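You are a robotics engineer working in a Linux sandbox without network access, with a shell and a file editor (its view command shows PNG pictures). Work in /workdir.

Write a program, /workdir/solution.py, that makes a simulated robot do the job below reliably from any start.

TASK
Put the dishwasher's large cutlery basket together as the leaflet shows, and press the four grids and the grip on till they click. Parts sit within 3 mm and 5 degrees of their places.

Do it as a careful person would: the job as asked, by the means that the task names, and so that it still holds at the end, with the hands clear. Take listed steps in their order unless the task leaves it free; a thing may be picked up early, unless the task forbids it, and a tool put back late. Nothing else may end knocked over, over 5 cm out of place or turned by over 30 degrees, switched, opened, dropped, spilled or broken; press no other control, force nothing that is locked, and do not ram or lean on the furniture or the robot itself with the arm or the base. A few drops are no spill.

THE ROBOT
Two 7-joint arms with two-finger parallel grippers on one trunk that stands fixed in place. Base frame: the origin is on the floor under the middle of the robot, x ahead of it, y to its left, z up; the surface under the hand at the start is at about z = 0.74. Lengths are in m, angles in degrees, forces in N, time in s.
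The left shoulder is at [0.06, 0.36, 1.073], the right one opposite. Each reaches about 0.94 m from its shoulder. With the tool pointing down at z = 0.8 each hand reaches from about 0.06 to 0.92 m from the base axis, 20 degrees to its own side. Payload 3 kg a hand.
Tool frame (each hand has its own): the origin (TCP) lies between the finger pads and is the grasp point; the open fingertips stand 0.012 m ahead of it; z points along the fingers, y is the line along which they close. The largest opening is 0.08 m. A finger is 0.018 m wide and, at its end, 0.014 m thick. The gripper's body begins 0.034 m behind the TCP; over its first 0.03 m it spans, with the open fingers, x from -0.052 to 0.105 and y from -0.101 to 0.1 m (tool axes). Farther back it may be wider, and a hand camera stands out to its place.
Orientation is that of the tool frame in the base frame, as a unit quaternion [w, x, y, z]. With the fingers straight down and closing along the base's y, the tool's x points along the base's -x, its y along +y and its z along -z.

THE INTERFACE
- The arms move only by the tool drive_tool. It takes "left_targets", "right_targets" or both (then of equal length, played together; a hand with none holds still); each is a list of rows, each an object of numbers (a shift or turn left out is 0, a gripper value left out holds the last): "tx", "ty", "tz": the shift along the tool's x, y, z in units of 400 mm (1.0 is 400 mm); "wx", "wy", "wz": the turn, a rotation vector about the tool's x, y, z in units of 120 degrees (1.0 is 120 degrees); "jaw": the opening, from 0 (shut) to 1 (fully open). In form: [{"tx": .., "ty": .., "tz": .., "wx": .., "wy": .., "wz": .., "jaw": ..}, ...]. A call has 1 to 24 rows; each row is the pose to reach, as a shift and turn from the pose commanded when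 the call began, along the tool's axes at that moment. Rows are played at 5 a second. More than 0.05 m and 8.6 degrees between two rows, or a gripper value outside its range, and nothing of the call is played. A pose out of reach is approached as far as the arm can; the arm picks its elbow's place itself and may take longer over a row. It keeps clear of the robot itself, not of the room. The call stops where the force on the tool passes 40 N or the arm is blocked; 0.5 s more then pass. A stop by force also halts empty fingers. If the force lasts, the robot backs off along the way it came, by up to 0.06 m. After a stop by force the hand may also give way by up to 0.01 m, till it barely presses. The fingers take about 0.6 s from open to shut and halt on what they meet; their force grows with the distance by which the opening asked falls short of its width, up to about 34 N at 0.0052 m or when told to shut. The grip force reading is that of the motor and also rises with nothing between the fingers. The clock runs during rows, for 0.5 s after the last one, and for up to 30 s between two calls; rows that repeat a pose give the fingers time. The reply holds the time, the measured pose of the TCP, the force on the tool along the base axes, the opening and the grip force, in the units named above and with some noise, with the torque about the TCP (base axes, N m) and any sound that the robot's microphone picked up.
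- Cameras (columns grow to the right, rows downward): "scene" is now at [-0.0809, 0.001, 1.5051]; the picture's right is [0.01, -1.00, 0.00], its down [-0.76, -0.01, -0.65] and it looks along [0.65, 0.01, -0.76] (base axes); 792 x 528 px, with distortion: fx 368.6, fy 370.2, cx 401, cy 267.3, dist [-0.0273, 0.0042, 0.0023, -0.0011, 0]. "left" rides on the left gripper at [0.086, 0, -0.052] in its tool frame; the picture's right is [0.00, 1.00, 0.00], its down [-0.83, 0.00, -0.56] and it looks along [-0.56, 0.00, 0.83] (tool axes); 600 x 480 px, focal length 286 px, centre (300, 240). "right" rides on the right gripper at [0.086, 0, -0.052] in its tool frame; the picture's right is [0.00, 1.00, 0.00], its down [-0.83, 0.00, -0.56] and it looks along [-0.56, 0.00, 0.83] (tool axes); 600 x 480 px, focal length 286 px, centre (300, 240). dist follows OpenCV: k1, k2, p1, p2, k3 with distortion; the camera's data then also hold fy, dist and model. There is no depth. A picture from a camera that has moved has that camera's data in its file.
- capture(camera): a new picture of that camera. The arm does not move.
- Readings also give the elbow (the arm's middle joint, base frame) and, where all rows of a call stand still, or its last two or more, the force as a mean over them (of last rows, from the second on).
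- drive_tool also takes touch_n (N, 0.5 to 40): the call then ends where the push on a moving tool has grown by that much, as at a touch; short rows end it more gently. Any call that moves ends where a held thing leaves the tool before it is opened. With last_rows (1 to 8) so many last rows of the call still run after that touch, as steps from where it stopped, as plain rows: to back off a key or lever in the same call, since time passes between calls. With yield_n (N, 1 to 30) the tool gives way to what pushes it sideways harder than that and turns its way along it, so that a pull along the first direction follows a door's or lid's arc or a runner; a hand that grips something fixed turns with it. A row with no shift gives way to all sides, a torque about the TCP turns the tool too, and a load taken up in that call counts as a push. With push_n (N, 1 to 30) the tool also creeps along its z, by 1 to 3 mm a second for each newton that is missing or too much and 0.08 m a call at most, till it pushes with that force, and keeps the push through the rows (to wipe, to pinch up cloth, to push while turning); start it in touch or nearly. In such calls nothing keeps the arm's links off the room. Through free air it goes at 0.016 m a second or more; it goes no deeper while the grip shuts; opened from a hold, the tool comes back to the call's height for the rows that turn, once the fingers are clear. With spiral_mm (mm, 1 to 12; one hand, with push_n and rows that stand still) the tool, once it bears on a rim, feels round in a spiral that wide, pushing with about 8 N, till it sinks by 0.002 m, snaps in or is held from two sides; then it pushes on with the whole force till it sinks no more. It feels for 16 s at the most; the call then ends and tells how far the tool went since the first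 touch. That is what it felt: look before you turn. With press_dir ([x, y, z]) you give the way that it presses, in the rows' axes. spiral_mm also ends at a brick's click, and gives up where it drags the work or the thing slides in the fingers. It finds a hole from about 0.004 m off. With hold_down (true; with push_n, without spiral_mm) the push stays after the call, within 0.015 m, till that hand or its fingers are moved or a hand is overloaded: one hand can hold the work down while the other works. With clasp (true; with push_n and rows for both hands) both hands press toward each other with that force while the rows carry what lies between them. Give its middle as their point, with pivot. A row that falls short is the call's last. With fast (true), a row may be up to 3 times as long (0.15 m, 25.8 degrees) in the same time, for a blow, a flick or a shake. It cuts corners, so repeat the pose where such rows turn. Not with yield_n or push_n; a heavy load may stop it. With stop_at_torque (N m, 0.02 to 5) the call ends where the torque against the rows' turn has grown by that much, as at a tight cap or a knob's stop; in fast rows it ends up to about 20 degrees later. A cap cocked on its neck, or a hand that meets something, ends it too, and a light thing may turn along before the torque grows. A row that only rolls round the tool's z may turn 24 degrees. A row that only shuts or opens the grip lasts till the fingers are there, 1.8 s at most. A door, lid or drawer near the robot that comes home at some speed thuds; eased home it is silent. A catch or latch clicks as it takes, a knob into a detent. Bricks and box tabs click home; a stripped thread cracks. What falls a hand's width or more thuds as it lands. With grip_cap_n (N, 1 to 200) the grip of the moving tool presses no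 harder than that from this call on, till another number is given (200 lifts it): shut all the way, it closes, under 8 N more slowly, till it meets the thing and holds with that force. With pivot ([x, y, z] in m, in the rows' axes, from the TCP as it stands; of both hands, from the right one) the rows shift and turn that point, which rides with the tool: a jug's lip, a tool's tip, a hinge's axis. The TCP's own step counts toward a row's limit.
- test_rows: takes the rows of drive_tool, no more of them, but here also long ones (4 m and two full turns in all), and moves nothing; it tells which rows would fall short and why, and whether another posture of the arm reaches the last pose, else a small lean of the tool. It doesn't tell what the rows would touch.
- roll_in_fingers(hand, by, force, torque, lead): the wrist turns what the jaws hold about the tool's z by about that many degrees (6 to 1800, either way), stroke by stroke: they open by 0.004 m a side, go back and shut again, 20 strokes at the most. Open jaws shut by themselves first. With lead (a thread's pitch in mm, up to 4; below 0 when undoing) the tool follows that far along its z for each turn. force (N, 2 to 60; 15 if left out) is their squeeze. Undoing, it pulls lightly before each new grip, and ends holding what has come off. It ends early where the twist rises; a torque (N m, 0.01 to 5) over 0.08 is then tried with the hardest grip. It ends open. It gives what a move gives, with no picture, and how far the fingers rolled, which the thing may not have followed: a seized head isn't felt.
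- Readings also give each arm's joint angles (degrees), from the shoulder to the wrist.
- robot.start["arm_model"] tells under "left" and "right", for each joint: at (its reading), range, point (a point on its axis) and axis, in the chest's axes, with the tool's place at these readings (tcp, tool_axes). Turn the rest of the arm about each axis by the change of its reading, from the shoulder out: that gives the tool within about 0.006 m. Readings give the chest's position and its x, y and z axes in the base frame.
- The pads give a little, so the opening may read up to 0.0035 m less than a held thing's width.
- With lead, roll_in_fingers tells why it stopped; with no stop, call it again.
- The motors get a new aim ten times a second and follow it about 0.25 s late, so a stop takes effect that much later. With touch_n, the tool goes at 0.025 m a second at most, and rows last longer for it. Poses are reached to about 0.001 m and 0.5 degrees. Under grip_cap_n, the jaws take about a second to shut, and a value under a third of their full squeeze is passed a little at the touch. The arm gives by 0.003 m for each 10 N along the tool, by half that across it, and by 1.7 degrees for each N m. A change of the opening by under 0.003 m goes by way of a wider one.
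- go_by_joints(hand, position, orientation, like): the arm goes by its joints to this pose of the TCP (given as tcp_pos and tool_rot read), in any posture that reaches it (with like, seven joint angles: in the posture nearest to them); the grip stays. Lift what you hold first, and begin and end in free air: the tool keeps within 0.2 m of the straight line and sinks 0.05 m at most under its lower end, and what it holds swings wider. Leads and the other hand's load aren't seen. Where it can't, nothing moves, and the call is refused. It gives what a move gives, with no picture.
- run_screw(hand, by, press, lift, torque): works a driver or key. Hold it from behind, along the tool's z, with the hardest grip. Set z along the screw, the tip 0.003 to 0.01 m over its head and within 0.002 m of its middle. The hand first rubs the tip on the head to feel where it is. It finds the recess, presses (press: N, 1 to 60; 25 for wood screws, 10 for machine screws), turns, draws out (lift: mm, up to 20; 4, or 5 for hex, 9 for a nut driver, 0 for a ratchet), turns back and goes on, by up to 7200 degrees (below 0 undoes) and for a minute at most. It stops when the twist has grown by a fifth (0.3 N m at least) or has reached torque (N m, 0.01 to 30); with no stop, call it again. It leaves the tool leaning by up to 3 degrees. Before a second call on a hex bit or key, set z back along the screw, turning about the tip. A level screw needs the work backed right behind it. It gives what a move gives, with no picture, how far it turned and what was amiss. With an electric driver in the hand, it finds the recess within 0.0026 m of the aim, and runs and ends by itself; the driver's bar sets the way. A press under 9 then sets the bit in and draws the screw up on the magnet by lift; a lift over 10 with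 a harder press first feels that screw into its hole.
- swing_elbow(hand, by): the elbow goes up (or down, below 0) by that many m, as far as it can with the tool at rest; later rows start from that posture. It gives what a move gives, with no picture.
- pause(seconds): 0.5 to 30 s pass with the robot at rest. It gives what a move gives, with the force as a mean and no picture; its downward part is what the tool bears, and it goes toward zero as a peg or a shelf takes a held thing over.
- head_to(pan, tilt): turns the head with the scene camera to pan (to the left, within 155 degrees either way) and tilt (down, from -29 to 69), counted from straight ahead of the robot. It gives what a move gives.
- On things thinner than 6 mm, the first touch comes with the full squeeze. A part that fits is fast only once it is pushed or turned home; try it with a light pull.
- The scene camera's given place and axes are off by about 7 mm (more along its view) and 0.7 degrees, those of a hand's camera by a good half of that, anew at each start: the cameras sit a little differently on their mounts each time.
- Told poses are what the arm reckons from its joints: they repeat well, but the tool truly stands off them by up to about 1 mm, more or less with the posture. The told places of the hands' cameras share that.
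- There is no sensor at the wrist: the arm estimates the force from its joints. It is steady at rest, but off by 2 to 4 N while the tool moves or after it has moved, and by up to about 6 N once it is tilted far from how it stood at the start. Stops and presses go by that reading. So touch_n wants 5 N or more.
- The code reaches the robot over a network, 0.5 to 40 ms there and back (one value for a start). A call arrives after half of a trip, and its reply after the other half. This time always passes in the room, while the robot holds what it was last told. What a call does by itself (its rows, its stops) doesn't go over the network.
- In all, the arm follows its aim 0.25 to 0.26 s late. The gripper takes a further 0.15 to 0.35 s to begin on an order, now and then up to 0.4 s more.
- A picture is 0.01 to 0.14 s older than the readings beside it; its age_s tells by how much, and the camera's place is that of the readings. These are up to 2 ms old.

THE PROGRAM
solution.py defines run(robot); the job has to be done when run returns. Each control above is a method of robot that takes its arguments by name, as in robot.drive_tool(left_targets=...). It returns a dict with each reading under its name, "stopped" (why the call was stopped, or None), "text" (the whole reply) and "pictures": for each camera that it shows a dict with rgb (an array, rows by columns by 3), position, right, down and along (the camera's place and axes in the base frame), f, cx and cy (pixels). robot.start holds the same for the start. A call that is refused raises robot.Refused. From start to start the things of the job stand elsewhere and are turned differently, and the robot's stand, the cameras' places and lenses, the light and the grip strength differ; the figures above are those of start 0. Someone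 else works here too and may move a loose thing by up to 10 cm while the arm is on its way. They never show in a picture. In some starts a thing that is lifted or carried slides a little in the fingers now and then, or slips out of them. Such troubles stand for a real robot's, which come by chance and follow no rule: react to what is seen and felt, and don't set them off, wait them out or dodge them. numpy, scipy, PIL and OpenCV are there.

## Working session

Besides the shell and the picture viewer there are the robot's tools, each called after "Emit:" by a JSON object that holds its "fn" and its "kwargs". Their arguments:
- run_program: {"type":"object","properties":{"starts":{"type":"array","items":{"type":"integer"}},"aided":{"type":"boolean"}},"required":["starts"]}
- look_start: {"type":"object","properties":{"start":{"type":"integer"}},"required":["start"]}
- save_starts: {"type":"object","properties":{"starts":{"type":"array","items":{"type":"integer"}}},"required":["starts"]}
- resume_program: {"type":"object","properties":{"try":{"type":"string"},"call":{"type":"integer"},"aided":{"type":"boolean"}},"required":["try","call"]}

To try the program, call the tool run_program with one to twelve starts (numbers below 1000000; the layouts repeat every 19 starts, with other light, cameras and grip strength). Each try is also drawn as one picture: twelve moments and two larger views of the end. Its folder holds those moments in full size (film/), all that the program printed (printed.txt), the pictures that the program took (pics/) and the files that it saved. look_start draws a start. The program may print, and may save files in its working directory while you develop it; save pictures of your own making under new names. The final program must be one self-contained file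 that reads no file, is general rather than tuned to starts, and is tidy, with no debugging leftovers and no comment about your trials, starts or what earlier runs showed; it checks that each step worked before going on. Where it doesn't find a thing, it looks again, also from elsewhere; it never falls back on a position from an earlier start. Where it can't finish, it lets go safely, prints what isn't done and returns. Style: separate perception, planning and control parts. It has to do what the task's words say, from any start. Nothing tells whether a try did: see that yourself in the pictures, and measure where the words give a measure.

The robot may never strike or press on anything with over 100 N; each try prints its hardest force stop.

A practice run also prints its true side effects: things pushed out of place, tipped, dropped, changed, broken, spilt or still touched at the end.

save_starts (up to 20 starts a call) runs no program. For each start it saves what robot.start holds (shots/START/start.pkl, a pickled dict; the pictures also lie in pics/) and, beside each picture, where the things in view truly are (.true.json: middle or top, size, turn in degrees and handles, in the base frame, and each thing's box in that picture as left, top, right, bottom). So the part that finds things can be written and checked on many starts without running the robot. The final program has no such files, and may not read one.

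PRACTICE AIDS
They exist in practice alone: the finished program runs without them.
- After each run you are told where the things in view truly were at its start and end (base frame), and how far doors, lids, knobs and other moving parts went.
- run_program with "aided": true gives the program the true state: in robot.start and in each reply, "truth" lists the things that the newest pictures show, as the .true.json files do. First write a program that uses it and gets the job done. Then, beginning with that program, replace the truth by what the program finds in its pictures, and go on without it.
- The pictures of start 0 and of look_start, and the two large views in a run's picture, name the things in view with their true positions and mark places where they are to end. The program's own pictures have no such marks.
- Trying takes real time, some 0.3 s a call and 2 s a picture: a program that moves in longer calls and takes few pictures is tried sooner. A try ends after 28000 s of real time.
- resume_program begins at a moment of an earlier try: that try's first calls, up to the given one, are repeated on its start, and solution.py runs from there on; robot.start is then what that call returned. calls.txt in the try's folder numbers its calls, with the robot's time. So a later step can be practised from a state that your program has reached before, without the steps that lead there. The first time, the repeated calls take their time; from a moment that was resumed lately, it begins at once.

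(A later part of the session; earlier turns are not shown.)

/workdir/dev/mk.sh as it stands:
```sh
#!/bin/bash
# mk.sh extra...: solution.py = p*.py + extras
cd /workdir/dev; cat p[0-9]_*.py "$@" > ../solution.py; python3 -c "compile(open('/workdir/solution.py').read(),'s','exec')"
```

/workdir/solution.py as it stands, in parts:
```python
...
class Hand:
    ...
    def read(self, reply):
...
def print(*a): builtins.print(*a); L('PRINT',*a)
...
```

```bash
cd /workdir/dev; cat p4_planning.py p5_control.py
```

```text
# ======================================================================================
# Planning: reach, clearance, routes, viewpoints and grasps
# ======================================================================================

SIDES = {"left": 1, "right": -1}
DOWN = turn("y", 180)       # fingers down, the camera on the robot's side of them
ARM_GAP = 0.04              # kept between the two arms
LOOK_HEIGHT = 0.06          # of the last look at a part, above its grasp
CRUISE = TABLE + TALLEST + 0.012    # the lowest point of what is carried


def tool_pose(place, yaw=0.0, pitch=0.0):
    """A tool pose; with a pitch the fingers point away from the camera's side."""
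    return shift(*place) @ turn("z", yaw) @ turn("y", -pitch) @ DOWN


def rest_pose(side):
    return tool_pose((0.38, 0.52 * SIDES[side], 1.08), 15 * SIDES[side])


def shoulder(side):
    return np.array([0.06, 0.36 * SIDES[side], 1.073])


def bearing(side, point):
    x, y, _ = point - shoulder(side)
    return np.arctan2(y, x) / DEG


def wrist(side, tool):
    flange = apply(tool, [0, 0, -0.207])
    outward = flange - shoulder(side)
    outward -= tool[:3, 2] * (outward @ tool[:3, 2])
    return flange - 0.088 * outward / np.linalg.norm(outward)


def heading(side, tool):
    """The tool's yaw, in the turn that the last joint allows, and that joint's angle."""
    rotation, base = (tool @ DOWN)[:3, :3], bearing(side, wrist(side, tool))
    yaw = np.arctan2(rotation[1, 0] - rotation[0, 1], rotation[0, 0] + rotation[1, 1]) / DEG
    joint = (SIDES[side] * (yaw - base) + 225) % 360 - 225
    return base + SIDES[side] * joint, joint


def slack(side, tool):
    """How far a pose lies inside the arm's reach; below 0 outside it."""
    place = wrist(side, tool)
    stretch = np.linalg.norm(place - shoulder(side))
    off_trunk = place[0] - 0.17
    return min(0.712 - stretch, stretch - 0.25, off_trunk, (150 - abs(heading(side, tool)[1] + 45)) * 0.004)


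def arm_balls(side, tool, elbow=None):
    """Middles and radii of balls that cover the hand and the forearm; an unknown elbow is taken to be up."""
    start, end = shoulder(side), wrist(side, tool)
    if elbow is None:
        span = np.linalg.norm(end - start)
        along = (end - start) / span
        up = np.array([0, 0, 1]) - along * along[2]
        ahead = (span ** 2 + 0.327 ** 2 - 0.393 ** 2) / (2 * span)
        elbow = start + along * ahead + up / np.linalg.norm(up) * np.sqrt(max(0.327 ** 2 - ahead ** 2, 0))
    hand = np.array([(0, 30, -10, 35), (0, -30, -10, 35), (0, 65, -70, 55), (0, -65, -70, 55), (0, 0, -70, 55),
                     (85, 0, -55, 35), (0, 0, -145, 65), (0, 0, -225, 70)]) * MM
    return np.c_[np.r_[apply(tool, hand[:, :3]), np.linspace(end, elbow, 6)], np.r_[hand[:, 3], [0.075] * 6]]


def arm_gap(side, tools, balls):
    """The least room between an arm at some tool poses and the other arm's balls."""
    mine = np.concatenate([arm_balls(side, tool) for tool in tools])[:, None]
    return np.min(np.linalg.norm(mine[..., :3] - balls[:, :3], axis=2) - mine[..., 3] - balls[:, 3])


def opposite(side):
    return "right" if side == "left" else "left"


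def clearance(cloud, tool, fingers_shape=None):
    """The room between the hand and the things, the trays' rims included."""
    near = apply(inverse(tool), cloud)
    near = near[np.all(np.abs(near - (0, 0, -0.12)) < (0.18, 0.18, 0.25), axis=1)]
    shapes = [PALM, fingers_shape] if fingers_shape else [PALM]
    over_rims = apply(tool, PALM.corners)[:, 2].min() - TABLE - 0.015
    return min([over_rims] + [shape.distance(near).min(initial=0.07) for shape in shapes])


def between(side, start, goal, step=0.035):
    """Poses from a start to a goal, in steps that the arm takes, turning the way that the wrist can."""
    yaws = [heading(side, pose)[0] for pose in (start, goal)]
    leans = [to_vector(turn("z", -yaw) @ pose @ DOWN)[3:] for yaw, pose in zip(yaws, (start, goal))]
    ends = np.array([np.r_[pose[:3, 3], yaw * DEG, lean] for pose, yaw, lean in zip((start, goal), yaws, leans)])
    change = ends[1] - ends[0]
    steps = max(1, int(np.ceil(max(np.linalg.norm(change[:3]) / step, np.linalg.norm(change[3:]) / (7 * DEG)))))
    return [shift(*row[:3]) @ turn("z", row[3] / DEG) @ from_vector(np.r_[0, 0, 0, row[4:]]) @ DOWN
            for row in np.linspace(*ends, steps + 1)[1:]]


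def routes(side, start, goal, cloud, gap, hang):
    """Ways that lead up, across and down to a goal, clear of the things, the most direct first.

    `hang` is how far a load reaches below the tool.
    """
    def lifted(pose, height, pull=0.0):
        inward = (shoulder(side) - pose[:3, 3]) * (1, 1, 0)
        return shift(*inward / np.linalg.norm(inward) * pull) @ raised(pose, max(0, height - pose[2, 3]))

    def room(poses):
        return min(min(clearance(cloud, pose, shape), slack(side, pose) + 0.02) for pose in poses)

    shape, cruise = fingers(gap), CRUISE + (hang or 0.04)
    ways = [[lifted(start, height), lifted(start, height, pull), lifted(goal, height, pull), lifted(goal, height)]
            for pull in (0, 0.08, 0.16) for height in (cruise, cruise + 0.07)]
    ways.append([lifted(start, cruise), lifted(start, cruise, 0.08), rest_pose(side), lifted(goal, cruise)])
    if not hang and np.linalg.norm((goal - start)[:2, 3]) < 0.12:
        ways.insert(0, [])
    enough, tried = min(0.02, room([start, goal]) - 2 * MM), []
    for way in ways:
        poses = [start]
        for stop in way + [goal]:
            if np.abs(stop - poses[-1]).max() > 1e-4 or len(poses) == 1 and stop is goal:
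                poses += between(side, poses[-1], stop)
        if not any(np.array_equal(poses, other) for _, other in tried):
            tried.append((room(poses), poses))
            if tried[-1][0] >= enough:
                yield poses[1:]
    for space, poses in sorted(tried, key=lambda each: -each[0]):
        if min(enough - 0.005, 0.004) < space < enough:
            yield poses[1:]


def view_of(target, distance, yaw, pitch):
    """The tool pose from which the hand's camera looks straight at a point."""
    camera = tool_pose((0, 0, 0), yaw, pitch) @ CAMERA
    return tool_pose(target - apply(camera, [0, 0, distance]), yaw, pitch)


def viewpoints(side, target, distance, yaws, pitch, scene, balls=None):
    """Tool poses with a free view of a point, unlike each other and clear of an arm's balls; the wished one first."""
    def cost(view):
        off = min(abs((view[1] - yaw + 180) % 360 - 180) for yaw in yaws)
        return (off / 25) ** 2 + ((view[0] - distance) / 0.05) ** 2 + ((view[2] - pitch) / 15) ** 2

    views = itertools.product(distance + np.arange(-0.04, 0.21, 0.04), np.arange(-180, 180, 10), range(-20, 36, 5))
    shape, cloud, hulls, given = fingers(WIDE), scene.cloud(), scene.hulls(target), []
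    for view in sorted(views, key=cost):
        tool = view_of(target, *view)
        if (tool[2, 3] > TABLE + TALLEST + 0.04 and slack(side, tool) > 0.005 and abs(heading(side, tool)[1]) < 110
                and all(apart(tool, other)[0] > 0.06 for other in given)
                and (balls is None or arm_gap(side, [tool], balls) > ARM_GAP + 0.02)
                and not screened(tool @ CAMERA, target, hulls)[0] and clearance(cloud, tool, shape) > 0.04):
            given.append(tool)
            yield tool


class Grasp:
    """A way to take a part, given by the tool's poses in the part's frame after and before the fingers close.

    They come down `play` wider than the part, and still get hold of it if a touch stops them `leeway` short.
    """

    def __init__(self, hold, approach, width, cost, play=0.02, leeway=3 * MM):
        self.hold, self.approach, self.width, self.cost, self.leeway = hold, approach, width, cost, leeway
        self.opening = min(width + play, WIDE)


@functools.lru_cache(maxsize=None)
def top_grasps(kind):
    """The ways to take a part from above, as it is to be set, the plainest first.

    The tool may close across it, lean in the plane between its fingers, sit off the middle, or come rolled, in
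    which case the part turns to the pads as they close.
    """
    ways = [(across, 0, 0.0) for across in range(len(kind.widths))]
    if kind is GRIP:
        ways += [(0, roll, offset) for roll in (0, 12, -12) for offset in (0, 0.02, -0.02) if roll or offset]
    grasps = []
    for (across, roll, offset), lean, flip in itertools.product(ways, (0, 8, -8, 14, -14, 20, -20, 28, -28, -40), (0, 180)):
        height = kind.tips + (12 * np.cos(lean * DEG) + 9 * np.sin(abs(lean) * DEG) + 0.35 * abs(roll)) * MM
        hold = tool_pose((offset, 0, height), flip + 90 * across, lean)
        rolled = shift(z=kind.middle[2]) @ turn("x", roll) @ shift(z=-kind.middle[2])
        cost = abs(lean) + 2 * abs(roll) + 800 * abs(offset) + 400 * kind.widths[across] * across
        grasps.append(Grasp(hold, rolled @ hold, kind.widths[across], cost))
    return sorted(grasps, key=lambda grasp: grasp.cost)


@functools.lru_cache(maxsize=None)
def face_grasps(kind):
    """The ways to take a plate that lies flat, which leave its top free: by its side edges, or by a pair of ribs."""
    width, sideways, back = (58.2, (0,), 6) if kind is DIVIDER else (10.6, (37, -37), 10)
    holds = [turn("z", face) @ tool_pose(np.array([x, -back, z]) * MM, 90, 90)
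             for z in (30, 44, 18, 6) for x in sideways for face in (0, 180)]
    return [Grasp(hold, hold, width * MM, abs(hold[2, 3] / MM - 30) / 2, 0.009, 8 * MM) for hold in holds]


def meeting_poses(giver):
    """Where a hand holds out a plate, half upright, for the other one to take."""
    return both_ways(shift(0.42, 0.03 * SIDES[giver], 0.96) @ turn("x", 45 * SIDES[giver]))


def strain(side, tool, height, cloud, fingers_shape=None):
    """How hard it is for a hand to come down to a pose from a height above it; infinite if it can't."""
    reach = min(slack(side, tool), slack(side, raised(tool, height)))
    room = clearance(cloud, tool, fingers_shape) if reach > 0 and lean_of(tool @ DOWN) < 55 else 0
    if room < 4 * MM:
        return np.inf
    return 1000 * (max(0.02 - reach, 0) + max(0.02 - room, 0)) + abs(heading(side, tool)[1] + 10) / 30


def plan_setting(side, kind, hold, goals, cloud):
    """The best of the goals for a part that the tool holds at `hold`: (strain, goal, height of the release).

    A divider slides down the last bit by itself, which keeps the palm off the handle.
    """
    heights = (0.018, 0.03, 0.042) if kind is DIVIDER else (0.0,)
    rated = [(strain(side, raised(goal @ hold, height), kind.depth + 0.06 - height, cloud) + 1500 * (height - heights[0]),
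              goal, height) for goal in goals for height in heights]
    return min(rated, key=lambda each: each[0])


def plan_transfer(part, goals, cloud, sides=SIDES, grasps=top_grasps):
    """The best hand and grasp to take a part to one of the goals: (strain, side, grasp)."""
    best = (np.inf, None, None)
    for grasp, side in itertools.product(grasps(part.kind), sides):
        total = grasp.cost + 20 * part.tried.count((side, grasp))
        if total < best[0]:
            total += strain(side, part.pose @ grasp.approach, LOOK_HEIGHT + 0.1, cloud, fingers(grasp.opening))
        if total < best[0]:
            total += plan_setting(side, part.kind, grasp.hold, goals, cloud)[0]
        if total < best[0]:
            best = (total, side, grasp)
    return best


def free_places(cloud):
    """Shifts to bare spots of the table in front of the robot, the roomiest and handiest first."""
    tree = cKDTree(cloud[:, :2])
    spots = sorted(itertools.product(np.arange(0.38, 0.7, 0.04), np.arange(-0.24, 0.2, 0.04)),
                   key=lambda spot: abs(spot[0] - 0.48) + abs(spot[1]) - 3 * min(tree.query(spot)[0], 0.13))
    return [shift(*spot) for spot in spots if tree.query(spot)[0] > 0.07][:12]


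def plan_relay(part, goals, cloud):
    """For a part that no one grasp takes to a goal: the poses on the table where it can be taken anew."""
    for place, yaw in itertools.product(free_places(cloud), (0, 90, 45, 135)):
        stop = place @ turn("z", yaw) @ part.kind.resting()
        if (plan_transfer(Thing(part.kind, stop), goals, cloud)[0] < 30
                and plan_transfer(part, both_ways(stop), cloud)[0] < np.inf):
            return both_ways(stop)
    return None


def plan_handover(plate, goals, cloud):
    """For a plate that lies flat: (strain, the hand that picks it up, its pose). A divider may go either way up."""
    poses = [plate.pose] + [plate.pose @ shift(z=2 * plate.kind.middle[2]) @ turn("y", 180)] * (plate.kind is DIVIDER)
    options = []
    for giver in SIDES:
        onward = plan_transfer(Thing(plate.kind, meeting_poses(giver)[0]), goals, cloud, [opposite(giver)])[0]
        options += [(onward + plan_transfer(Thing(plate.kind, pose, plate.tried), meeting_poses(giver), cloud, [giver],
                                            face_grasps)[0], giver, pose) for pose in poses]
    return min(options, key=lambda option: option[0])


def plan_drag(part, cloud):
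    """For a part that lies too near to something for a grasp: a hand, and the poses between which it drags it clear.

    The way leads toward the robot rather than sideways, where the trays stand.
    """
    def room(offset):
        return tree.query(skin[:, :2] + offset)[0].min()

    def free_for_grasp(offset):
        tools = [(shift(*offset) @ part.pose @ grasp.approach, fingers(grasp.opening)) for grasp in grasps]
        return any(clearance(cloud, tool, shape) > 0.01 for tool, shape in tools if lean_of(tool @ DOWN) < 55)

    grasps = (face_grasps if part.fallen else top_grasps)(part.kind)[:6]
    tree, skin = cKDTree(cloud[:, :2]), apply(part.pose, part.kind.skin)
    inner = part.middle + 0.7 * (skin - part.middle)
    spot = raised(shift(*inner[tree.query(inner[:, :2])[0].argmax()]), 0.016)
    touches = [(side, spot @ tool_pose((0, 0, 0), yaw, pitch), abs(pitch) / 3)
               for side, yaw, pitch in itertools.product(SIDES, range(0, 360, 10), (0, 10, -20, -40))]
    touches.sort(key=lambda touch: touch[2] + strain(*touch[:2], 0.16, cloud, fingers(0)))
    offsets = [length * np.array([np.cos(angle), np.sin(angle)])
               for length in np.arange(0.015, 0.17, 0.015) for angle in np.arange(0, 360, 15) * DEG]
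    shares = np.linspace(0, 1, 8)
    for offset in sorted(offsets, key=lambda offset: np.linalg.norm(offset) + offset[0] / 2 + abs(offset[1])):
        if (part.middle[0] + offset[0] > 0.36 and free_for_grasp(offset)
                and all(room(share * offset) > min(room(0) - 2 * MM, 5 * MM) for share in shares)):
            for side, tool, _ in touches[:12]:
                if all(strain(side, shift(*share * offset) @ tool, 0.1, cloud, fingers(0)) < np.inf for share in shares):
                    return side, tool, shift(*offset) @ tool
    return None


# ======================================================================================
# Control: one arm with its gripper and its camera
# ======================================================================================

REST_JOINTS = [-27, -35, 0, 150, 0, 64, -12]


class Trouble(Exception):
    """Something went wrong that a fresh look and another try may mend."""


class Lost(Trouble):
    """A part has gone astray; `part` tells where it last was."""

    def __init__(self, message, part):
        super().__init__(message)
        self.part = part


class Stuck(Trouble):
    """Trying again is of no use."""


class Hand:
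    def __init__(self, robot, side):
        self.robot, self.side = robot, side
        self.mount = Estimate(np.eye(4))
        self.load = self.hold = None    # the kind of part in the fingers, and the tool's pose in that part's frame
        self.width = 0.0                # of what the fingers hold
        self.clicked = False
        self.read(robot.start)

    def read(self, reply):
        self.pose = shift(*reply[f"{self.side}_tcp_pos"])
        self.pose[:3, :3] = Rotation.from_quat(np.roll(reply[f"{self.side}_tool_rot"], -1)).as_matrix()
        self.gap = reply[f"{self.side}_finger_gap"]
        self.elbow = np.array(reply[f"{self.side}_elbow"])
        self.twisted = abs(reply[f"{self.side}_joint angles"][2]) > 35
        self.stopped = reply["stopped"]
        self.clicked |= "snap" in reply["text"]

    @property
    def part(self):
        return Thing(self.load, self.pose @ inverse(self.hold))

    @property
    def holds_by_face(self):
        return lean_of(self.hold @ DOWN) > 60

    @property
    def hang(self):
        """How far the load reaches below the tool."""
        return self.pose[2, 3] - apply(self.part.pose, self.load.hull.corners)[:, 2].min() if self.load else 0.0

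    def balls(self, *poses):
        """The room that the arm takes up now, and at some poses nearby."""
        return np.concatenate([arm_balls(self.side, pose, self.elbow) for pose in (self.pose, *poses)])

    def rows(self, poses, gap=None):
        steps = np.array([to_vector(inverse(self.pose) @ pose) for pose in poses])
        for last, step in zip(steps[:, 3:], steps[1:, 3:]):
            if np.linalg.norm(step - last) > np.pi:       # past half a circle, keep turning the same way round
                step *= 1 - 2 * np.pi / np.linalg.norm(step)
        rows = [dict(zip(("tx", "ty", "tz", "wx", "wy", "wz"), step.tolist())) for step in steps / spread(400, 120)]
        if gap is not None:
            rows[0]["jaw"] = gap / WIDE
        return {f"{self.side}_targets": rows}

    def can_follow(self, poses):
        """Ask the robot whether the arm gets through some poses."""
        try:
            return "fall short" not in self.robot.test_rows(**self.rows(poses[::-1 - len(poses) // 24][::-1]))["text"]
        except self.robot.Refused:
            return False

    def drive(self, poses, gap=None, **options):
        """Play poses as rows. Tells whether they were played to their end."""
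        for first in range(0, len(poses), 24):
            batch = poses[first:first + 24]
            try:
                self.read(self.robot.drive_tool(**self.rows(batch, gap), **options))
            except self.robot.Refused as refusal:
                raise Trouble(f"the {self.side} arm refused a move: {refusal}") from None
            if self.load and (self.gap < 0.4 * self.width or "left the tool" in (self.stopped or "")):
                part, self.load = self.part, None
                raise Lost(f"the {part.kind.name} slipped out of the {self.side} hand", part)
            if self.stopped or np.any(np.greater(apart(batch[-1], self.pose), (0.012, 3))):
                return False
        return True

    def follow(self, poses, gap=None):
        """Go along poses through free air, and come to rest at the last."""
        if not self.drive([*poses, poses[-1]], gap):
            raise Trouble(f"the {self.side} hand didn't get through: {self.stopped or 'it fell short'}")

    def unwind(self):
        """Go to rest by the joints, which also gets the arm out of a posture in which it is stuck."""
        goal = rest_pose(self.side)
        turned = np.roll(Rotation.from_matrix(goal[:3, :3]).as_quat(), 1)
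        try:
            self.read(self.robot.go_by_joints(hand=self.side, position=goal[:3, 3].tolist(), orientation=turned.tolist(),
                                              like=REST_JOINTS))
        except self.robot.Refused as refusal:
            raise Trouble(f"the {self.side} arm can't get back to rest: {refusal}") from None

    def move(self, goal, gap=None):
        """Go straight to a pose nearby."""
        self.follow(between(self.side, self.pose, goal), gap)

    def rise(self, height):
        self.move(raised(self.pose, height))

    def lower(self, goal, start, end, step, force=8.0, gap=None):
        """Come straight down on a goal between two heights above it, till a touch. Returns the height reached."""
        heights = np.linspace(start, end, 1 + int(np.ceil(abs(start - end) / step)))
        poses = between(self.side, self.pose, raised(goal, start)) + [raised(goal, height) for height in heights[1:]]
        if not self.drive(poses, gap, touch_n=force) and not self.stopped:
            raise Trouble(f"the {self.side} hand fell short")
        return self.height_over(goal)

    def height_over(self, goal):
        return self.pose[2, 3] - goal[2, 3]

    def grip(self, gap):
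        self.drive([self.pose], gap)

    def take(self, part, grasp):
        """Close the fingers on a part. Tells whether they met its width; if not, they open again."""
        if self.stopped:
            self.rise(1.2 * MM)     # fingertips that bear on something would jam
        hold = inverse(part.pose) @ self.pose @ inverse(grasp.approach) @ grasp.hold
        self.grip(0)
        if max(grasp.width - 3 * MM, 0.4 * grasp.width) < self.gap < grasp.width + 2 * MM:
            self.load, self.hold, self.width, self.clicked = part.kind, hold, grasp.width, False
        else:
            self.grip(max(grasp.opening, min(self.gap + 0.016, WIDE)))
        return self.load is not None

    def release(self):
        self.load = None
        self.grip(min(self.gap + 0.016, WIDE))

    def picture(self, other):
        """A picture in which this hand's fingers and the other hand hide what is behind them."""
        data = self.robot.capture(camera=self.side)["pictures"][self.side]
        blinds = [(fingers(self.gap), self.pose), (KNUCKLES, self.pose), (fingers(other.gap), other.pose), (PALM, other.pose)]
        return Picture(data, self.mount, [Body(shape, Estimate(pose)) for shape, pose in blinds])
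```

```bash
cd /workdir/dev; cat p6_job.py; cat dev.py
```

```text
# ======================================================================================
# The job
# ======================================================================================

# Places on the table to look at when searching, with the yaw to look from
SURVEY = [(0.66, 0.0, 20), (0.64, 0.1, -10), (0.66, -0.38, 0), (0.66, 0.4, 0),
          (0.5, -0.2, 40), (0.5, 0.2, -40), (0.8, -0.3, -20), (0.8, 0.35, 20),
          (0.5, -0.5, -30), (0.5, 0.5, 30), (0.75, -0.02, 35), (0.75, 0.05, -35), (0.85, -0.47, 0), (0.85, 0.5, 0)]
NUDGES = np.array([(0, 0), (0, 0), (2.5, 0), (-2.5, 0), (0, 2), (0, -2)]) * MM      # for a part that won't go in
TRIES = 12


class Job:
    def __init__(self, robot):
        self.robot = robot
        self.hands = {side: Hand(robot, side) for side in SIDES}
        self.scene = Scene()
        self.searched = []      # the places looked at since the last part was fitted
        self.astray = None      # a part that has got lost, where it last was

    def run(self):
        try:
            self.persist(self.get_ready)
            for kind, seat in STEPS:
                self.persist(self.fit_part, kind, seat)
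            print("The basket is put together.")
        except Trouble as trouble:
            missing = [kind.name for kind, _ in STEPS[len(self.scene.fitted):]]
            print(f"Not fitted: {', '.join(missing)} ({trouble}).")
        self.clear_away()

    def persist(self, step, *arguments):
        for left in reversed(range(TRIES)):
            try:
                return step(*arguments)
            except Trouble as trouble:
                if not left or isinstance(trouble, Stuck):
                    raise
                if isinstance(trouble, Lost):
                    self.astray = trouble.part
                print(f"Trying again: {trouble}.")

    # ---------------------------------------------------------------- moving

    def other(self, hand):
        return self.hands[opposite(hand.side)]

    def gets_through(self, hand, poses):
        balls = self.other(hand).balls()
        enough = min(ARM_GAP, arm_gap(hand.side, [hand.pose], balls) - 0.01)
        return arm_gap(hand.side, poses, balls) > enough and hand.can_follow(poses)

    def find_way(self, hand, goal, tries=7):
        ways = routes(hand.side, hand.pose, goal, self.scene.cloud(), hand.gap, hand.hang)
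        return next((poses for poses in itertools.islice(ways, tries) if self.gets_through(hand, poses)), None)

    def park(self, hand):
        def at_rest():
            return apart(hand.pose, rest_pose(hand.side))[0] < 0.02

        if not at_rest():
            way = self.find_way(hand, rest_pose(hand.side))
            hand.drive(way or between(hand.side, hand.pose, raised(hand.pose, max(1.1 - hand.pose[2, 3], 0.01))))
        if hand.twisted or not at_rest():
            hand.unwind()

    def make_room(self, hand, goal):
        """Send the other hand away if it stands in the straight way to a goal."""
        if not self.gets_through(hand, between(hand.side, hand.pose, goal)):
            self.park(self.other(hand))

    def reach(self, hand, goal, gap=None):
        """Take a hand over the things to a pose; the other one makes room if it is empty. Tells whether it went."""
        other = self.other(hand)
        poses = self.find_way(hand, goal, 7 if other.load else 2)
        if not poses and not other.load:
            self.park(other)
            poses = self.find_way(hand, goal)
        if not poses and hand.twisted:
            self.park(hand)
            poses = self.find_way(hand, goal)
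        if poses:
            hand.follow(poses, gap)
        return bool(poses)

    def travel(self, hand, goal, gap=None):
        if not self.reach(hand, goal, gap):
            self.park(hand)
            if not self.reach(hand, goal, gap):
                raise Trouble(f"the {hand.side} hand finds no way")

    def clear_away(self):
        for hand in self.hands.values():
            try:
                if hand.load:
                    self.set_aside(hand)
                self.park(hand)
            except Trouble as trouble:
                print(f"The {hand.side} hand isn't cleared away: {trouble}.")

    # ---------------------------------------------------------------- looking

    def picture(self, hand):
        return hand.picture(self.other(hand))

    def look(self, hand, target, distance, yaws, pitch, balls=None):
        """A picture of a point from near the wished view; None if the hand can't get to any."""
        if balls is None and self.other(hand).load:
            balls = self.other(hand).balls()
        for view in itertools.islice(viewpoints(hand.side, target, distance, yaws, pitch, self.scene, balls), 6):
            there = np.all(np.less(apart(view, hand.pose), (0.015, 4))) and hand.gap > WIDE - 0.005
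            if there or self.reach(hand, view, WIDE):
                return self.picture(hand)
        return None

    def survey(self, near=None):
        """Pictures of the table by the free hands, one after another, beginning near a point."""
        spots = SURVEY if near is None else sorted(SURVEY, key=lambda spot: np.linalg.norm(spot[:2] - near[:2]))
        for x, y, yaw in sorted(spots, key=self.searched.count):
            self.searched.append((x, y, yaw))
            hand = self.hands["left" if y > 0 else "right"]
            picture = self.look(self.other(hand) if hand.load else hand, np.array([x, y, TABLE + 0.03]), 0.46, [yaw], 10)
            if picture:
                yield picture

    def find_basket(self):
        """Search for the basket. Returns the picture that shows it."""
        for picture in self.survey(self.scene.basket.middle if self.scene.basket else None):
            if self.scene.measure_basket(picture, anywhere=True) is not None:
                return picture
        raise Trouble("the basket isn't to be seen")

    def get_ready(self):
        """Find the basket and the leaflet, and learn from the basket how each hand's camera sits."""
        for hand in self.hands.values():
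            self.park(hand)
        self.scene.leaflet = self.scene.basket = None
        self.scene.measure_leaflet([Picture(self.robot.capture(camera="scene")["pictures"]["scene"], Estimate(np.eye(4)))])
        overviews = [self.find_basket()]
        for hand in (self.hands["right"], self.hands["left"]):
            target = self.scene.basket.middle
            ahead = bearing(hand.side, target)
            views = [(0.4, 0, 10, 0.12 * SIDES[hand.side]), (0.27, -70, 0, 0.08), (0.27, 0, 30, 0), (0.27, 70, 0, -0.08)]
            pictures = [self.look(hand, target + apply(turn("z", ahead + yaw), [0, aside, 0]), distance, [ahead + yaw], pitch)
                        for distance, yaw, pitch, aside in views]
            pictures = [picture for picture in pictures if picture]
            if not self.scene.calibrate(hand.mount, pictures):
                raise Trouble(f"the {hand.side} camera's views of the basket don't agree")
            overviews.append(pictures[0])
        self.scene.measure_leaflet(overviews)

    def find(self, kind):
        """The loose parts of a kind. Where none is known they are searched for, in the end also as fallen ones."""
        scene = self.scene
        for _ in range(2):
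            pictures = () if scene.known(kind) else self.survey(np.array([0.66, -0.3 if kind.clicks else 0.4]))
            for count, picture in enumerate(pictures):
                scene.take_stock(picture, kind)
                if not scene.missing(kind) or (scene.known(kind) and count):
                    break
            if scene.known(kind):
                return scene.known(kind)
            scene.dropped.add(kind)
        raise Stuck(f"no {kind.name} is to be seen")

    def trace(self, part):
        """Look from several sides at the place where a part has got lost."""
        self.scene.dropped.add(part.kind)
        place = np.r_[part.middle[:2], TABLE + 0.02]
        hand = self.hands["left" if place[1] > 0 else "right"]
        for yaw in bearing(hand.side, place) + np.array([0, 70, -70]):
            picture = self.look(hand, place, 0.36, [yaw], 0) if self.scene.missing(part.kind) else None
            if picture:
                self.scene.measure_basket(picture)
                self.scene.take_stock(picture, part.kind)

    def check(self, part, pictures):
        """Measure a loose part afresh. If it has gone, it is forgotten, and searched for in the newest picture."""
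        if not self.scene.confirm(part, pictures):
            self.scene.loose.remove(part)
            self.scene.take_stock(pictures[0], part.kind)
            raise Trouble(f"a {part.kind.name} isn't where it was")

    def inspect(self, hand, part, yaws):
        """Check a loose part from near by. Returns the pictures taken."""
        picture = self.look(hand, part.middle, 0.26, yaws, 5)
        if picture:
            self.check(part, [picture])
        return [picture] if picture else []

    def watch(self, hand, goal, kind, attempt=0):
        """Pictures of the work at a seat: the working hand's own, and the other hand's, from anew at each attempt."""
        balls = hand.balls(raised(goal @ hand.hold, kind.depth), goal @ hand.hold)
        angle = (60, 40, 75)[attempt % 3] if kind is DIVIDER else (50, 70, 30)[attempt % 3]
        yaws = yaw_of(goal) + np.array([angle, 180 - angle, -angle, angle - 180])
        aside = self.look(self.other(hand), raised(goal, kind.depth + 0.02)[:3, 3], 0.34, yaws, 25, balls)
        return [picture for picture in (self.picture(hand), aside) if picture]

    # ---------------------------------------------------------------- fetching

    def fetch(self, kind, seat):
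        """Pick up a part for a seat: one that has landed on the basket, else the handiest. Returns the hand."""
        parts, goals = self.find(kind), self.scene.goals(seat)
        effort, part = min(((plan_transfer(part, goals, self.scene.cloud(part))[0], part) for part in parts),
                           key=lambda option: (option[1].middle[2] < TABLE + 0.08, option[0]))
        cloud = self.scene.cloud(part)
        stops = plan_relay(part, goals, cloud) if kind.clicks and effort > 45 else None
        if stops:
            return self.pick(self.put_down(self.pick(part, stops), stops), goals)
        if effort < np.inf or not (kind.clicks or part.fallen):
            return self.pick(part, goals)
        effort, giver, pose = plan_handover(part, goals, cloud) if part.fallen else (np.inf, None, None)
        if effort < np.inf:
            part.pose = pose
            return self.pick(part, meeting_poses(giver), [giver], face_grasps)
        self.drag(part)
        raise Trouble(f"the {kind.name} had to be dragged into the open")

    def pick(self, part, goals, sides=SIDES, grasps=top_grasps):
        """Look at a part from aside and from above, take it and lift it. Returns the hand."""
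        def plan(sides):
            _, side, grasp = plan_transfer(part, goals, self.scene.cloud(part), sides, grasps)
            if grasp is None:
                self.scene.loose.remove(part)
                raise Trouble(f"no grasp takes the {part.kind.name} to its place")
            return self.hands[side], grasp

        hand, grasp = plan(sides)
        yaw = heading(hand.side, part.pose @ grasp.approach)[0]
        aside = self.inspect(hand, part, [yaw - 50, yaw + 50])
        hand, grasp = plan([hand.side])
        part.tried.append((hand.side, grasp))
        self.travel(hand, raised(part.pose @ grasp.approach, LOOK_HEIGHT), WIDE)
        self.check(part, [self.picture(hand), *aside])
        goal = part.pose @ grasp.approach
        self.make_room(hand, goal)
        hand.move(raised(goal, 0.045), grasp.opening)
        if hand.lower(goal, 0.04, 0, 0.005) > grasp.leeway or not hand.take(part, grasp):
            hand.rise(LOOK_HEIGHT)
            raise Trouble(f"the fingers didn't get hold of the {part.kind.name}")
        self.scene.take_away(part)
        hand.rise(0.04)
        return hand

    def drag(self, part):
        """Put the shut fingers on a part and slide it away from what it lies next to."""
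        plan = plan_drag(part, self.scene.cloud(part))
        if plan is None:
            self.scene.loose.remove(part)
            raise Trouble(f"the {part.kind.name} can't be got at")
        hand, start, end = self.hands[plan[0]], *plan[1:]
        self.travel(hand, raised(start, LOOK_HEIGHT), 0)
        self.make_room(hand, end)
        pressed = hand.lower(start, 0.03, -0.016, 0.003, force=6) - 1.5 * MM
        hand.drive(between(hand.side, raised(start, pressed), raised(end, pressed), 0.01))
        part.pose = shift(*(hand.pose - start)[:2, 3]) @ part.pose
        hand.rise(LOOK_HEIGHT)
        self.inspect(hand, part, [bearing(hand.side, part.middle)])

    def hand_over(self, giver, seat):
        """Pass a plate that is held by its face to the other hand, which takes it by its top. Returns that hand."""
        taker, kind, cloud = self.other(giver), giver.load, self.scene.cloud()
        self.park(taker)
        meeting = plan_setting(giver.side, kind, giver.hold, meeting_poses(giver.side), cloud)[1]
        self.travel(giver, meeting @ giver.hold)
        part = giver.part
        grasp = plan_transfer(part, self.scene.goals(seat), cloud, [taker.side])[2]
        if grasp is None:
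            raise Stuck(f"the {taker.side} hand can't take the {kind.name} on to its seat")
        goal = part.pose @ grasp.hold
        near, far = goal @ shift(z=-0.04), goal @ shift(z=-0.12)
        self.travel(taker, far, grasp.opening + 0.01)
        taker.move(near)
        if not (taker.drive(between(taker.side, near, goal, 0.005), touch_n=8) and taker.take(part, grasp)):
            taker.move(far)
            raise Trouble(f"the {taker.side} hand didn't get hold of the {kind.name}")
        giver.release()
        giver.move(giver.pose @ shift(z=-0.1))
        return taker

    def put_down(self, hand, places):
        """Set the held part on the table, at the handiest of some poses."""
        goal = plan_setting(hand.side, hand.load, hand.hold, places, self.scene.cloud())[1] @ hand.hold
        self.travel(hand, raised(goal, 0.03))
        hand.lower(goal, 0.02, -0.012, 0.003, force=6)
        part = hand.part
        hand.release()
        self.scene.loose.append(part)
        hand.rise(LOOK_HEIGHT)
        return part

    def set_aside(self, hand):
        attitudes = [turn("x", 90), turn("x", -90)] if hand.holds_by_face else [np.eye(4)]
        self.put_down(hand, [place @ turn("z", yaw) @ hand.load.resting(attitude) for attitude in attitudes
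                             for place in free_places(self.scene.cloud()) for yaw in range(0, 360, 90)])

    # ---------------------------------------------------------------- fitting

    def fit_part(self, kind, seat):
        if self.astray:
            part, self.astray = self.astray, None
            self.trace(part)
        hand = next((hand for hand in self.hands.values() if hand.load), None) or self.fetch(kind, seat)
        if hand.holds_by_face:
            hand = self.hand_over(hand, seat)
        try:
            goal = self.insert(hand, seat)
        except Lost as loss:        # unless it had clicked by then, or is a plate that may have dropped into its seat
            goal = min(self.scene.goals(seat), key=lambda pose: apart(pose, loss.part.pose)[1])
            if not (hand.clicked if kind.clicks else np.linalg.norm((goal - loss.part.pose)[:2, 3]) < 0.02):
                raise
        hand.release()
        self.persist(hand.move, raised(hand.pose, 0.06))
        if not kind.clicks and not self.persist(self.see_home, hand, kind, seat, goal):
            raise Lost(f"the {kind.name} isn't in its seat", Thing(kind, goal))
        self.scene.fitted.append((kind, seat))
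        self.searched.clear()

    def line_up(self, hand, seat, attempt):
        """Hold the part over its seat and measure both. Returns the part's goal and the height of its release."""
        kind, low = hand.load, attempt > 0
        for failures in range(4):
            effort, goal, release = plan_setting(hand.side, kind, hand.hold, self.scene.goals(seat), self.scene.cloud())
            if effort == np.inf:
                if kind.clicks:
                    self.set_aside(hand)
                raise Trouble(f"the {hand.side} hand can't take the {kind.name} to its seat")
            height = kind.depth + 0.015 if low else CRUISE - goal[2, 3]
            if low:
                hand.move(raised(goal @ hand.hold, height))
            else:
                self.travel(hand, raised(goal @ hand.hold, height))
            pictures, part = self.watch(hand, goal, kind, attempt + failures // 2), hand.part
            basket = self.scene.gauge(pictures, part, hand.pose)
            if basket is None:
                low = False
                self.find_basket()
                continue
            hand.hold = inverse(part.pose) @ hand.pose
            goal = min(both_ways(basket @ seat), key=lambda pose: apart(pose, goal)[1])
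            if np.all(np.less(apart(raised(goal, height), part.pose), (0.006, 3))):
                return goal, release
        raise Trouble(f"the {kind.name} can't be lined up with its seat")

    def insert(self, hand, seat):
        """Bring the held part into its seat. Returns the seat's pose."""
        kind = hand.load
        for attempt, nudge in enumerate(NUDGES * (0.6 if kind.clicks else 1.0)):
            goal, release = self.line_up(hand, seat, attempt)
            tool, above = goal @ shift(*nudge) @ hand.hold, kind.depth + 0.008
            self.make_room(hand, raised(tool, release))
            if self.enter(hand, tool, above, release):
                return goal
            hand.rise(max(above + 0.007 - hand.height_over(tool), 0.01))
        raise Trouble(f"the {kind.name} doesn't go in")

    @staticmethod
    def enter(hand, tool, above, release):
        """Lower the held part, feeling its way. Tells whether it got to its seat, and clicked if it should."""
        kind = hand.load
        if hand.lower(tool, hand.height_over(tool), above, 0.005) > above + 0.003:
            return False
        height = hand.lower(tool, above, release or -0.004, 0.002 if kind.clicks else 0.005)
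        if kind.clicks and not hand.clicked and height < 4 * MM:
            hand.lower(tool, height, height - 0.009, 0.002, force=20)
        return hand.clicked if kind.clicks else height < release + 2.5 * MM

    def see_home(self, hand, kind, seat, goal):
        """Does a plate that has been let go sit in its seat? One that stands proud is pushed down."""
        top = raised(goal @ hand.hold, kind.hull.bounds[1, 2] - kind.tips)
        for attempt in range(3):
            offset = self.scene.offset_from_seat(self.watch(hand, goal, kind, attempt), kind, seat)
            if offset is not None and np.all(np.less(apart(np.eye(4), offset), (2.5 * MM, 3))):
                return True
            self.travel(hand, raised(top, LOOK_HEIGHT), 0)
            height = hand.lower(top, LOOK_HEIGHT, -0.006, 0.004, force=10)
            hand.move(raised(top, LOOK_HEIGHT))
            if abs(height) < 2 * MM and (offset is None or np.all(np.less(apart(np.eye(4), offset), (4 * MM, 4)))):
                return True
        if offset is not None:
            self.scene.loose.append(Thing(kind, self.scene.basket.pose @ seat @ offset))
        return False


def run(robot):
    Job(robot).run()


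# ---- dev harness ----
import pickle, time, io, traceback, builtins
np.set_printoptions(precision=2,suppress=True,linewidth=200)
_log=open('log.txt','w'); _st=dict(n=0,t=0,truth=None,pics=0); _t0=time.time()
def vec(T): return to_vector(T)/spread(1,1)
def L(*a): builtins.print(*a,file=_log,flush=True)
def print(*a): builtins.print(*a); L('PRINT',*a)
_G={n:v for n,v in list(globals().items()) if isinstance(v,Kind)}
_G.update({n+'.'+a:getattr(v,a) for n,v in list(_G.items()) for a in ('shape','hull')}); _G['PALM']=PALM; _G['KNUCKLES']=KNUCKLES
_IDS={id(v):n for n,v in _G.items()}
def _flat(o):
    if isinstance(o,Picture): return ('Picture',{k:_flat(v) for k,v in o.__dict__.items() if k!='_layers'})
    if id(o) in _IDS: return ('G',_IDS[id(o)])
    if id(o) in _st.setdefault('rgb',{}): return ('rgb',_st['rgb'][id(o)][0])
    if isinstance(o,(_Robot,Grasp)) or callable(o): return None
    if type(o).__name__ in ('Scene','Thing','Estimate','Body','Shape','Hand','Job'): return (type(o).__name__,{**{k:_flat(v) for k,v in o.__dict__.items()},'_id':id(o)})
    if isinstance(o,set): return ('set',[_flat(v) for v in o])
    if isinstance(o,(list,tuple)): return ('list',[_flat(v) for v in o])
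    if isinstance(o,dict): return ('dict',{k:_flat(v) for k,v in o.items()})
    return o
class _Robot:
    def __init__(s,r): s.r=r; s.start=r.start; s.Refused=r.Refused
    def __getattr__(s,name):
        def call(**k):
            _st['n']+=1
            try: r=getattr(s.r,name)(**k)
            except s.Refused as e: L('   %d REFUSED'%_st['n'],name,e); raise
            if name=='capture':
                c=k['camera']; a=r['pictures'][c]['rgb']; _st.setdefault('rgb',{})[id(a)]=('%03d_%s'%(_st['n'],c),a); _st['pics']+=1; cv2.imwrite('c%03d_%s.png'%(_st['n'],c),a[...,::-1],[cv2.IMWRITE_PNG_COMPRESSION,1])
                if r.get('truth'): _st['truth']=r['truth']; pickle.dump(r['truth'],open('truth%03d.pkl'%_st['n'],'wb'))
                L('   %d pic %s'%(_st['n'],c),*[l for l in r['text'].split('\n') if 'heard' in l])
            elif name=='test_rows':
                if 'fall short' in r['text']: L('   %d test'%_st['n'],r['text'][:170])
            else:
                side='left' if 'left_targets' in k or k.get('hand')=='left' else 'right'
                extra=[l for l in r['text'].split('\n') if not l.startswith(('left_','right_','time','chest','head pan','truth')) and 'joints allow' not in l]
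                q=shift(*r[side+'_tcp_pos']); q[:3,:3]=Rotation.from_quat(np.roll(r[side+'_tool_rot'],-1)).as_matrix()
                L('   %d %s t=%.0f n=%d p=%s y=%.0f l=%.0f F=%s g=%.1f %s'%(_st['n'],side[0] if name=='drive_tool' else name,r['time'],len(k.get(side+'_targets',())),np.round(q[:3,3]*1000,1),heading(side,q)[0],lean_of(q@DOWN),np.round(r[side+'_contact_force']),r[side+'_finger_gap']*1000,'T%g'%k['touch_n'] if 'touch_n' in k else ''),*[e[:150] for e in extra],np.round(r[side+'_joint angles'])[[0,1,2,4,5]].astype(int))
                _st['t']=r['time']
            return r
        return call
_NAMES={'basket':'large','handle wall':'handle wall','divider':'small','grid':'spoon','grip':'handle grip'}
def _err(kind,pose):
    c=apply(pose,kind.shape.bounds.mean(0)); T=[o for o in _st['truth'] or () if o['name'].startswith(_NAMES.get(kind.name,'?')) and 'centre' in o]
    if not T: return ''
    o=min(T,key=lambda o:np.linalg.norm(c-o['centre']))
    return 'err %s %.1f'%(np.round((c-o['centre'])*1000,1),(yaw_of(pose)-o.get('yaw',0)+90)%180-90)
def _d(t): return '%s %s yaw %.1f lean %.1f %s'%(t.kind.name,np.round(t.pose[:3,3]*1000,1),yaw_of(t.pose),lean_of(t.pose),_err(t.kind,t.pose))
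_fit=fit; _last=[]
def fit(pictures,bodies,*a):
    o=_fit(pictures,bodies,*a); _last[:]=[b for b in bodies if b.estimate.sigma is not None]; return o
_track=track
def track(pictures,kind,pose,*a,**k):
    b=_track(pictures,kind,pose,*a,**k); L('      track',kind.name,vec(inverse(pose)@b.pose),'%.2f/%.2f/%d'%(b.support,b.weakest,b.count)); return b
def _wrap(name,show):
    f=getattr(Scene,name)
    def g(self,*a):
        pickle.dump(_flat([name,self,*a]),open('s%03d_%s%s.pkl'%(_st['n'],name,'_'+a[1].name.split()[-1] if name=='detect' else ''),'wb')); t=time.process_time()
        r=f(self,*a); L('  >',name,'%.1fs'%(time.process_time()-t),show(self,r,*a)); return r
    setattr(Scene,name,g)
def _q(): return ' '.join('%.2f/%.2f/%d'%(b.support,b.weakest,b.count) for b in _last)
_wrap('detect',lambda s,r,p,k:k.name+''.join('\n        '+_d(t) for t in r))
_wrap('confirm',lambda s,r,t,p:'%s %s'%(r,_d(t)))
_wrap('calibrate',lambda s,r,m,p:'%s %s %s %s'%(r,vec(m.pose),_q(),_d(s.basket)))
_wrap('gauge',lambda s,r,p,t,tool:'%s %s sway %s\n        %s\n        %s'%(r is not None,_q(),vec(p[-1].sway.pose),_d(s.basket),_d(t)))
_wrap('measure_leaflet',lambda s,r,p:s.leaflet and _d(s.leaflet))
_mb=Scene.measure_basket
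def _measure_basket(s,p,*a,**k):
    if s.basket is None: pickle.dump(_flat(['measure_basket',s,p]),open('s%03d_measure_basket.pkl'%_st['n'],'wb'))
    return _mb(s,p,*a,**k)
Scene.measure_basket=_measure_basket
_wrap('offset_from_seat',lambda s,r,*a:None if r is None else vec(r))
_fp=Job.fit_part
def _fit_part(self,kind,seat):
    L('== step',len(self.scene.fitted),kind.name,'call',_st['n'],'real %.0f cpu %.0f'%(time.time()-_t0,time.process_time())); pickle.dump(_flat(self),open('job%03d.pkl'%_st['n'],'wb')); _fp(self,kind,seat)
Job.fit_part=_fit_part
_en=Job.enter
def _enter(hand,tool,*a):
    L('  > enter correction',vec(inverse(raised(tool,hand.height_over(tool)))@hand.pose)); r=_en(hand,tool,*a); L('  > enter',hand.load.name,r,vec(inverse(tool)@hand.pose))
    if not r: _st['blocked']=_st.get('blocked',0)+1
    return r
Job.enter=staticmethod(_enter)
def run(robot):
    try: Job(_Robot(robot)).run()
    except Exception: print(traceback.format_exc()[-500:])
    print('calls %d pics %d sim %.0f real %.0f cpu %.0f blocked %d'%(_st['n'],_st['pics'],_st['t'],time.time()-_t0,time.process_time(),_st.get('blocked',0)))
```

```bash
cd /workdir/dev; mkdir -p old7; cp p*.py old7/; awk 'length>120{print FILENAME": "FNR": "length}' p[0-6]_*.py; ./mk.sh; python3 -m pyflakes ../solution.py 2>&1 | head; cat sub.py; python3 - <<'E'
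import re,ast
src=open('/workdir/solution.py').read()
tree=ast.parse(src)
names=set()
for n in ast.walk(tree):
    if isinstance(n,(ast.FunctionDef,ast.ClassDef)): names.add(n.name)
    if isinstance(n,ast.Attribute) and isinstance(n.ctx,ast.Store): names.add(n.attr)
    if isinstance(n,ast.Name) and isinstance(n.ctx,ast.Store): names.add(n.id)
    if isinstance(n,ast.arg): names.add(n.arg)
for n in sorted(names):
    c=len(re.findall(r'\b'+re.escape(n)+r'\b',src))
    if c<=2: print(n,c,end='; ')
E
```

```text
p3_scene.py: 112: 121
p3_scene.py: 147: 121
p3_scene.py: 161: 121
p3_scene.py: 172: 130
p3_scene.py: 210: 121
p4_planning.py: 178: 124
p4_planning.py: 216: 122
p4_planning.py: 290: 121
p5_control.py: 103: 121
p5_control.py: 148: 126
p6_job.py: 124: 121
p6_job.py: 140: 123
p6_job.py: 145: 121
p6_job.py: 146: 126
python3.13: No module named pyflakes
def sub(f, a, b, n=1):
    s=open('/workdir/dev/'+f).read()
    assert s.count(a)==n, (f, s.count(a), a)
    open('/workdir/dev/'+f,'w').write(s.replace(a,b))
CONTRAST 2; EDGE_NOISE 2; FALLEN 2; Hand 2; Job 2; KNUCKLES 2; LEAFLET_LEAN 2; MOUNTING 2; NUDGES 2; PATCH 2; REST_JOINTS 2; STANDING 2; Scene 2; TRAY_FLOOR 2; TRIES 2; _busyness 2; _hues 2; _room 2; amount 2; area 2; arguments 2; attitudes 2; border 2; busy_cells 2; c 2; calibrate 2; can_follow 2; clear_away 2; confirm 2; contents 2; corner 2; distances 2; drag 2; errors 2; everything 2; failures 2; fetch 2; find 2; fine 2; firsts 2; fit_part 2; flip 2; free_for_grasp 2; gaps 2; gauge 2; get_ready 2; hand_over 2; in_fingers 2; k1 2; k2 2; left_over 2; lengthwise 2; limit 2; line_up 2; make 2; make_basket 2; make_divider 2; make_grid 2; make_grip 2; make_leaflet 2; make_wall 2; margin 2; mask 2; match 2; merged 2; message 2; method 2; middles 2; nudge 2; off_trunk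 2; offset_from_seat 2; offsets 2; onward 2; orange_spots 2; outline_scores 2; over_rims 2; plan_drag 2; plan_handover 2; plan_relay 2; rated 2; redness 2; roughs 2; see_home 2; shapes 2; skirts 2; sorts 2; space 2; spread_out 2; squeezed 2; stage 2; stats 2; sways 2; take_away 2; thin 2; thinning 2; trace 2; tries 2; unwind 2; upright_at 2; view_of 2; whole_turn 2; xs 2; ys 2; zs 2; 
```

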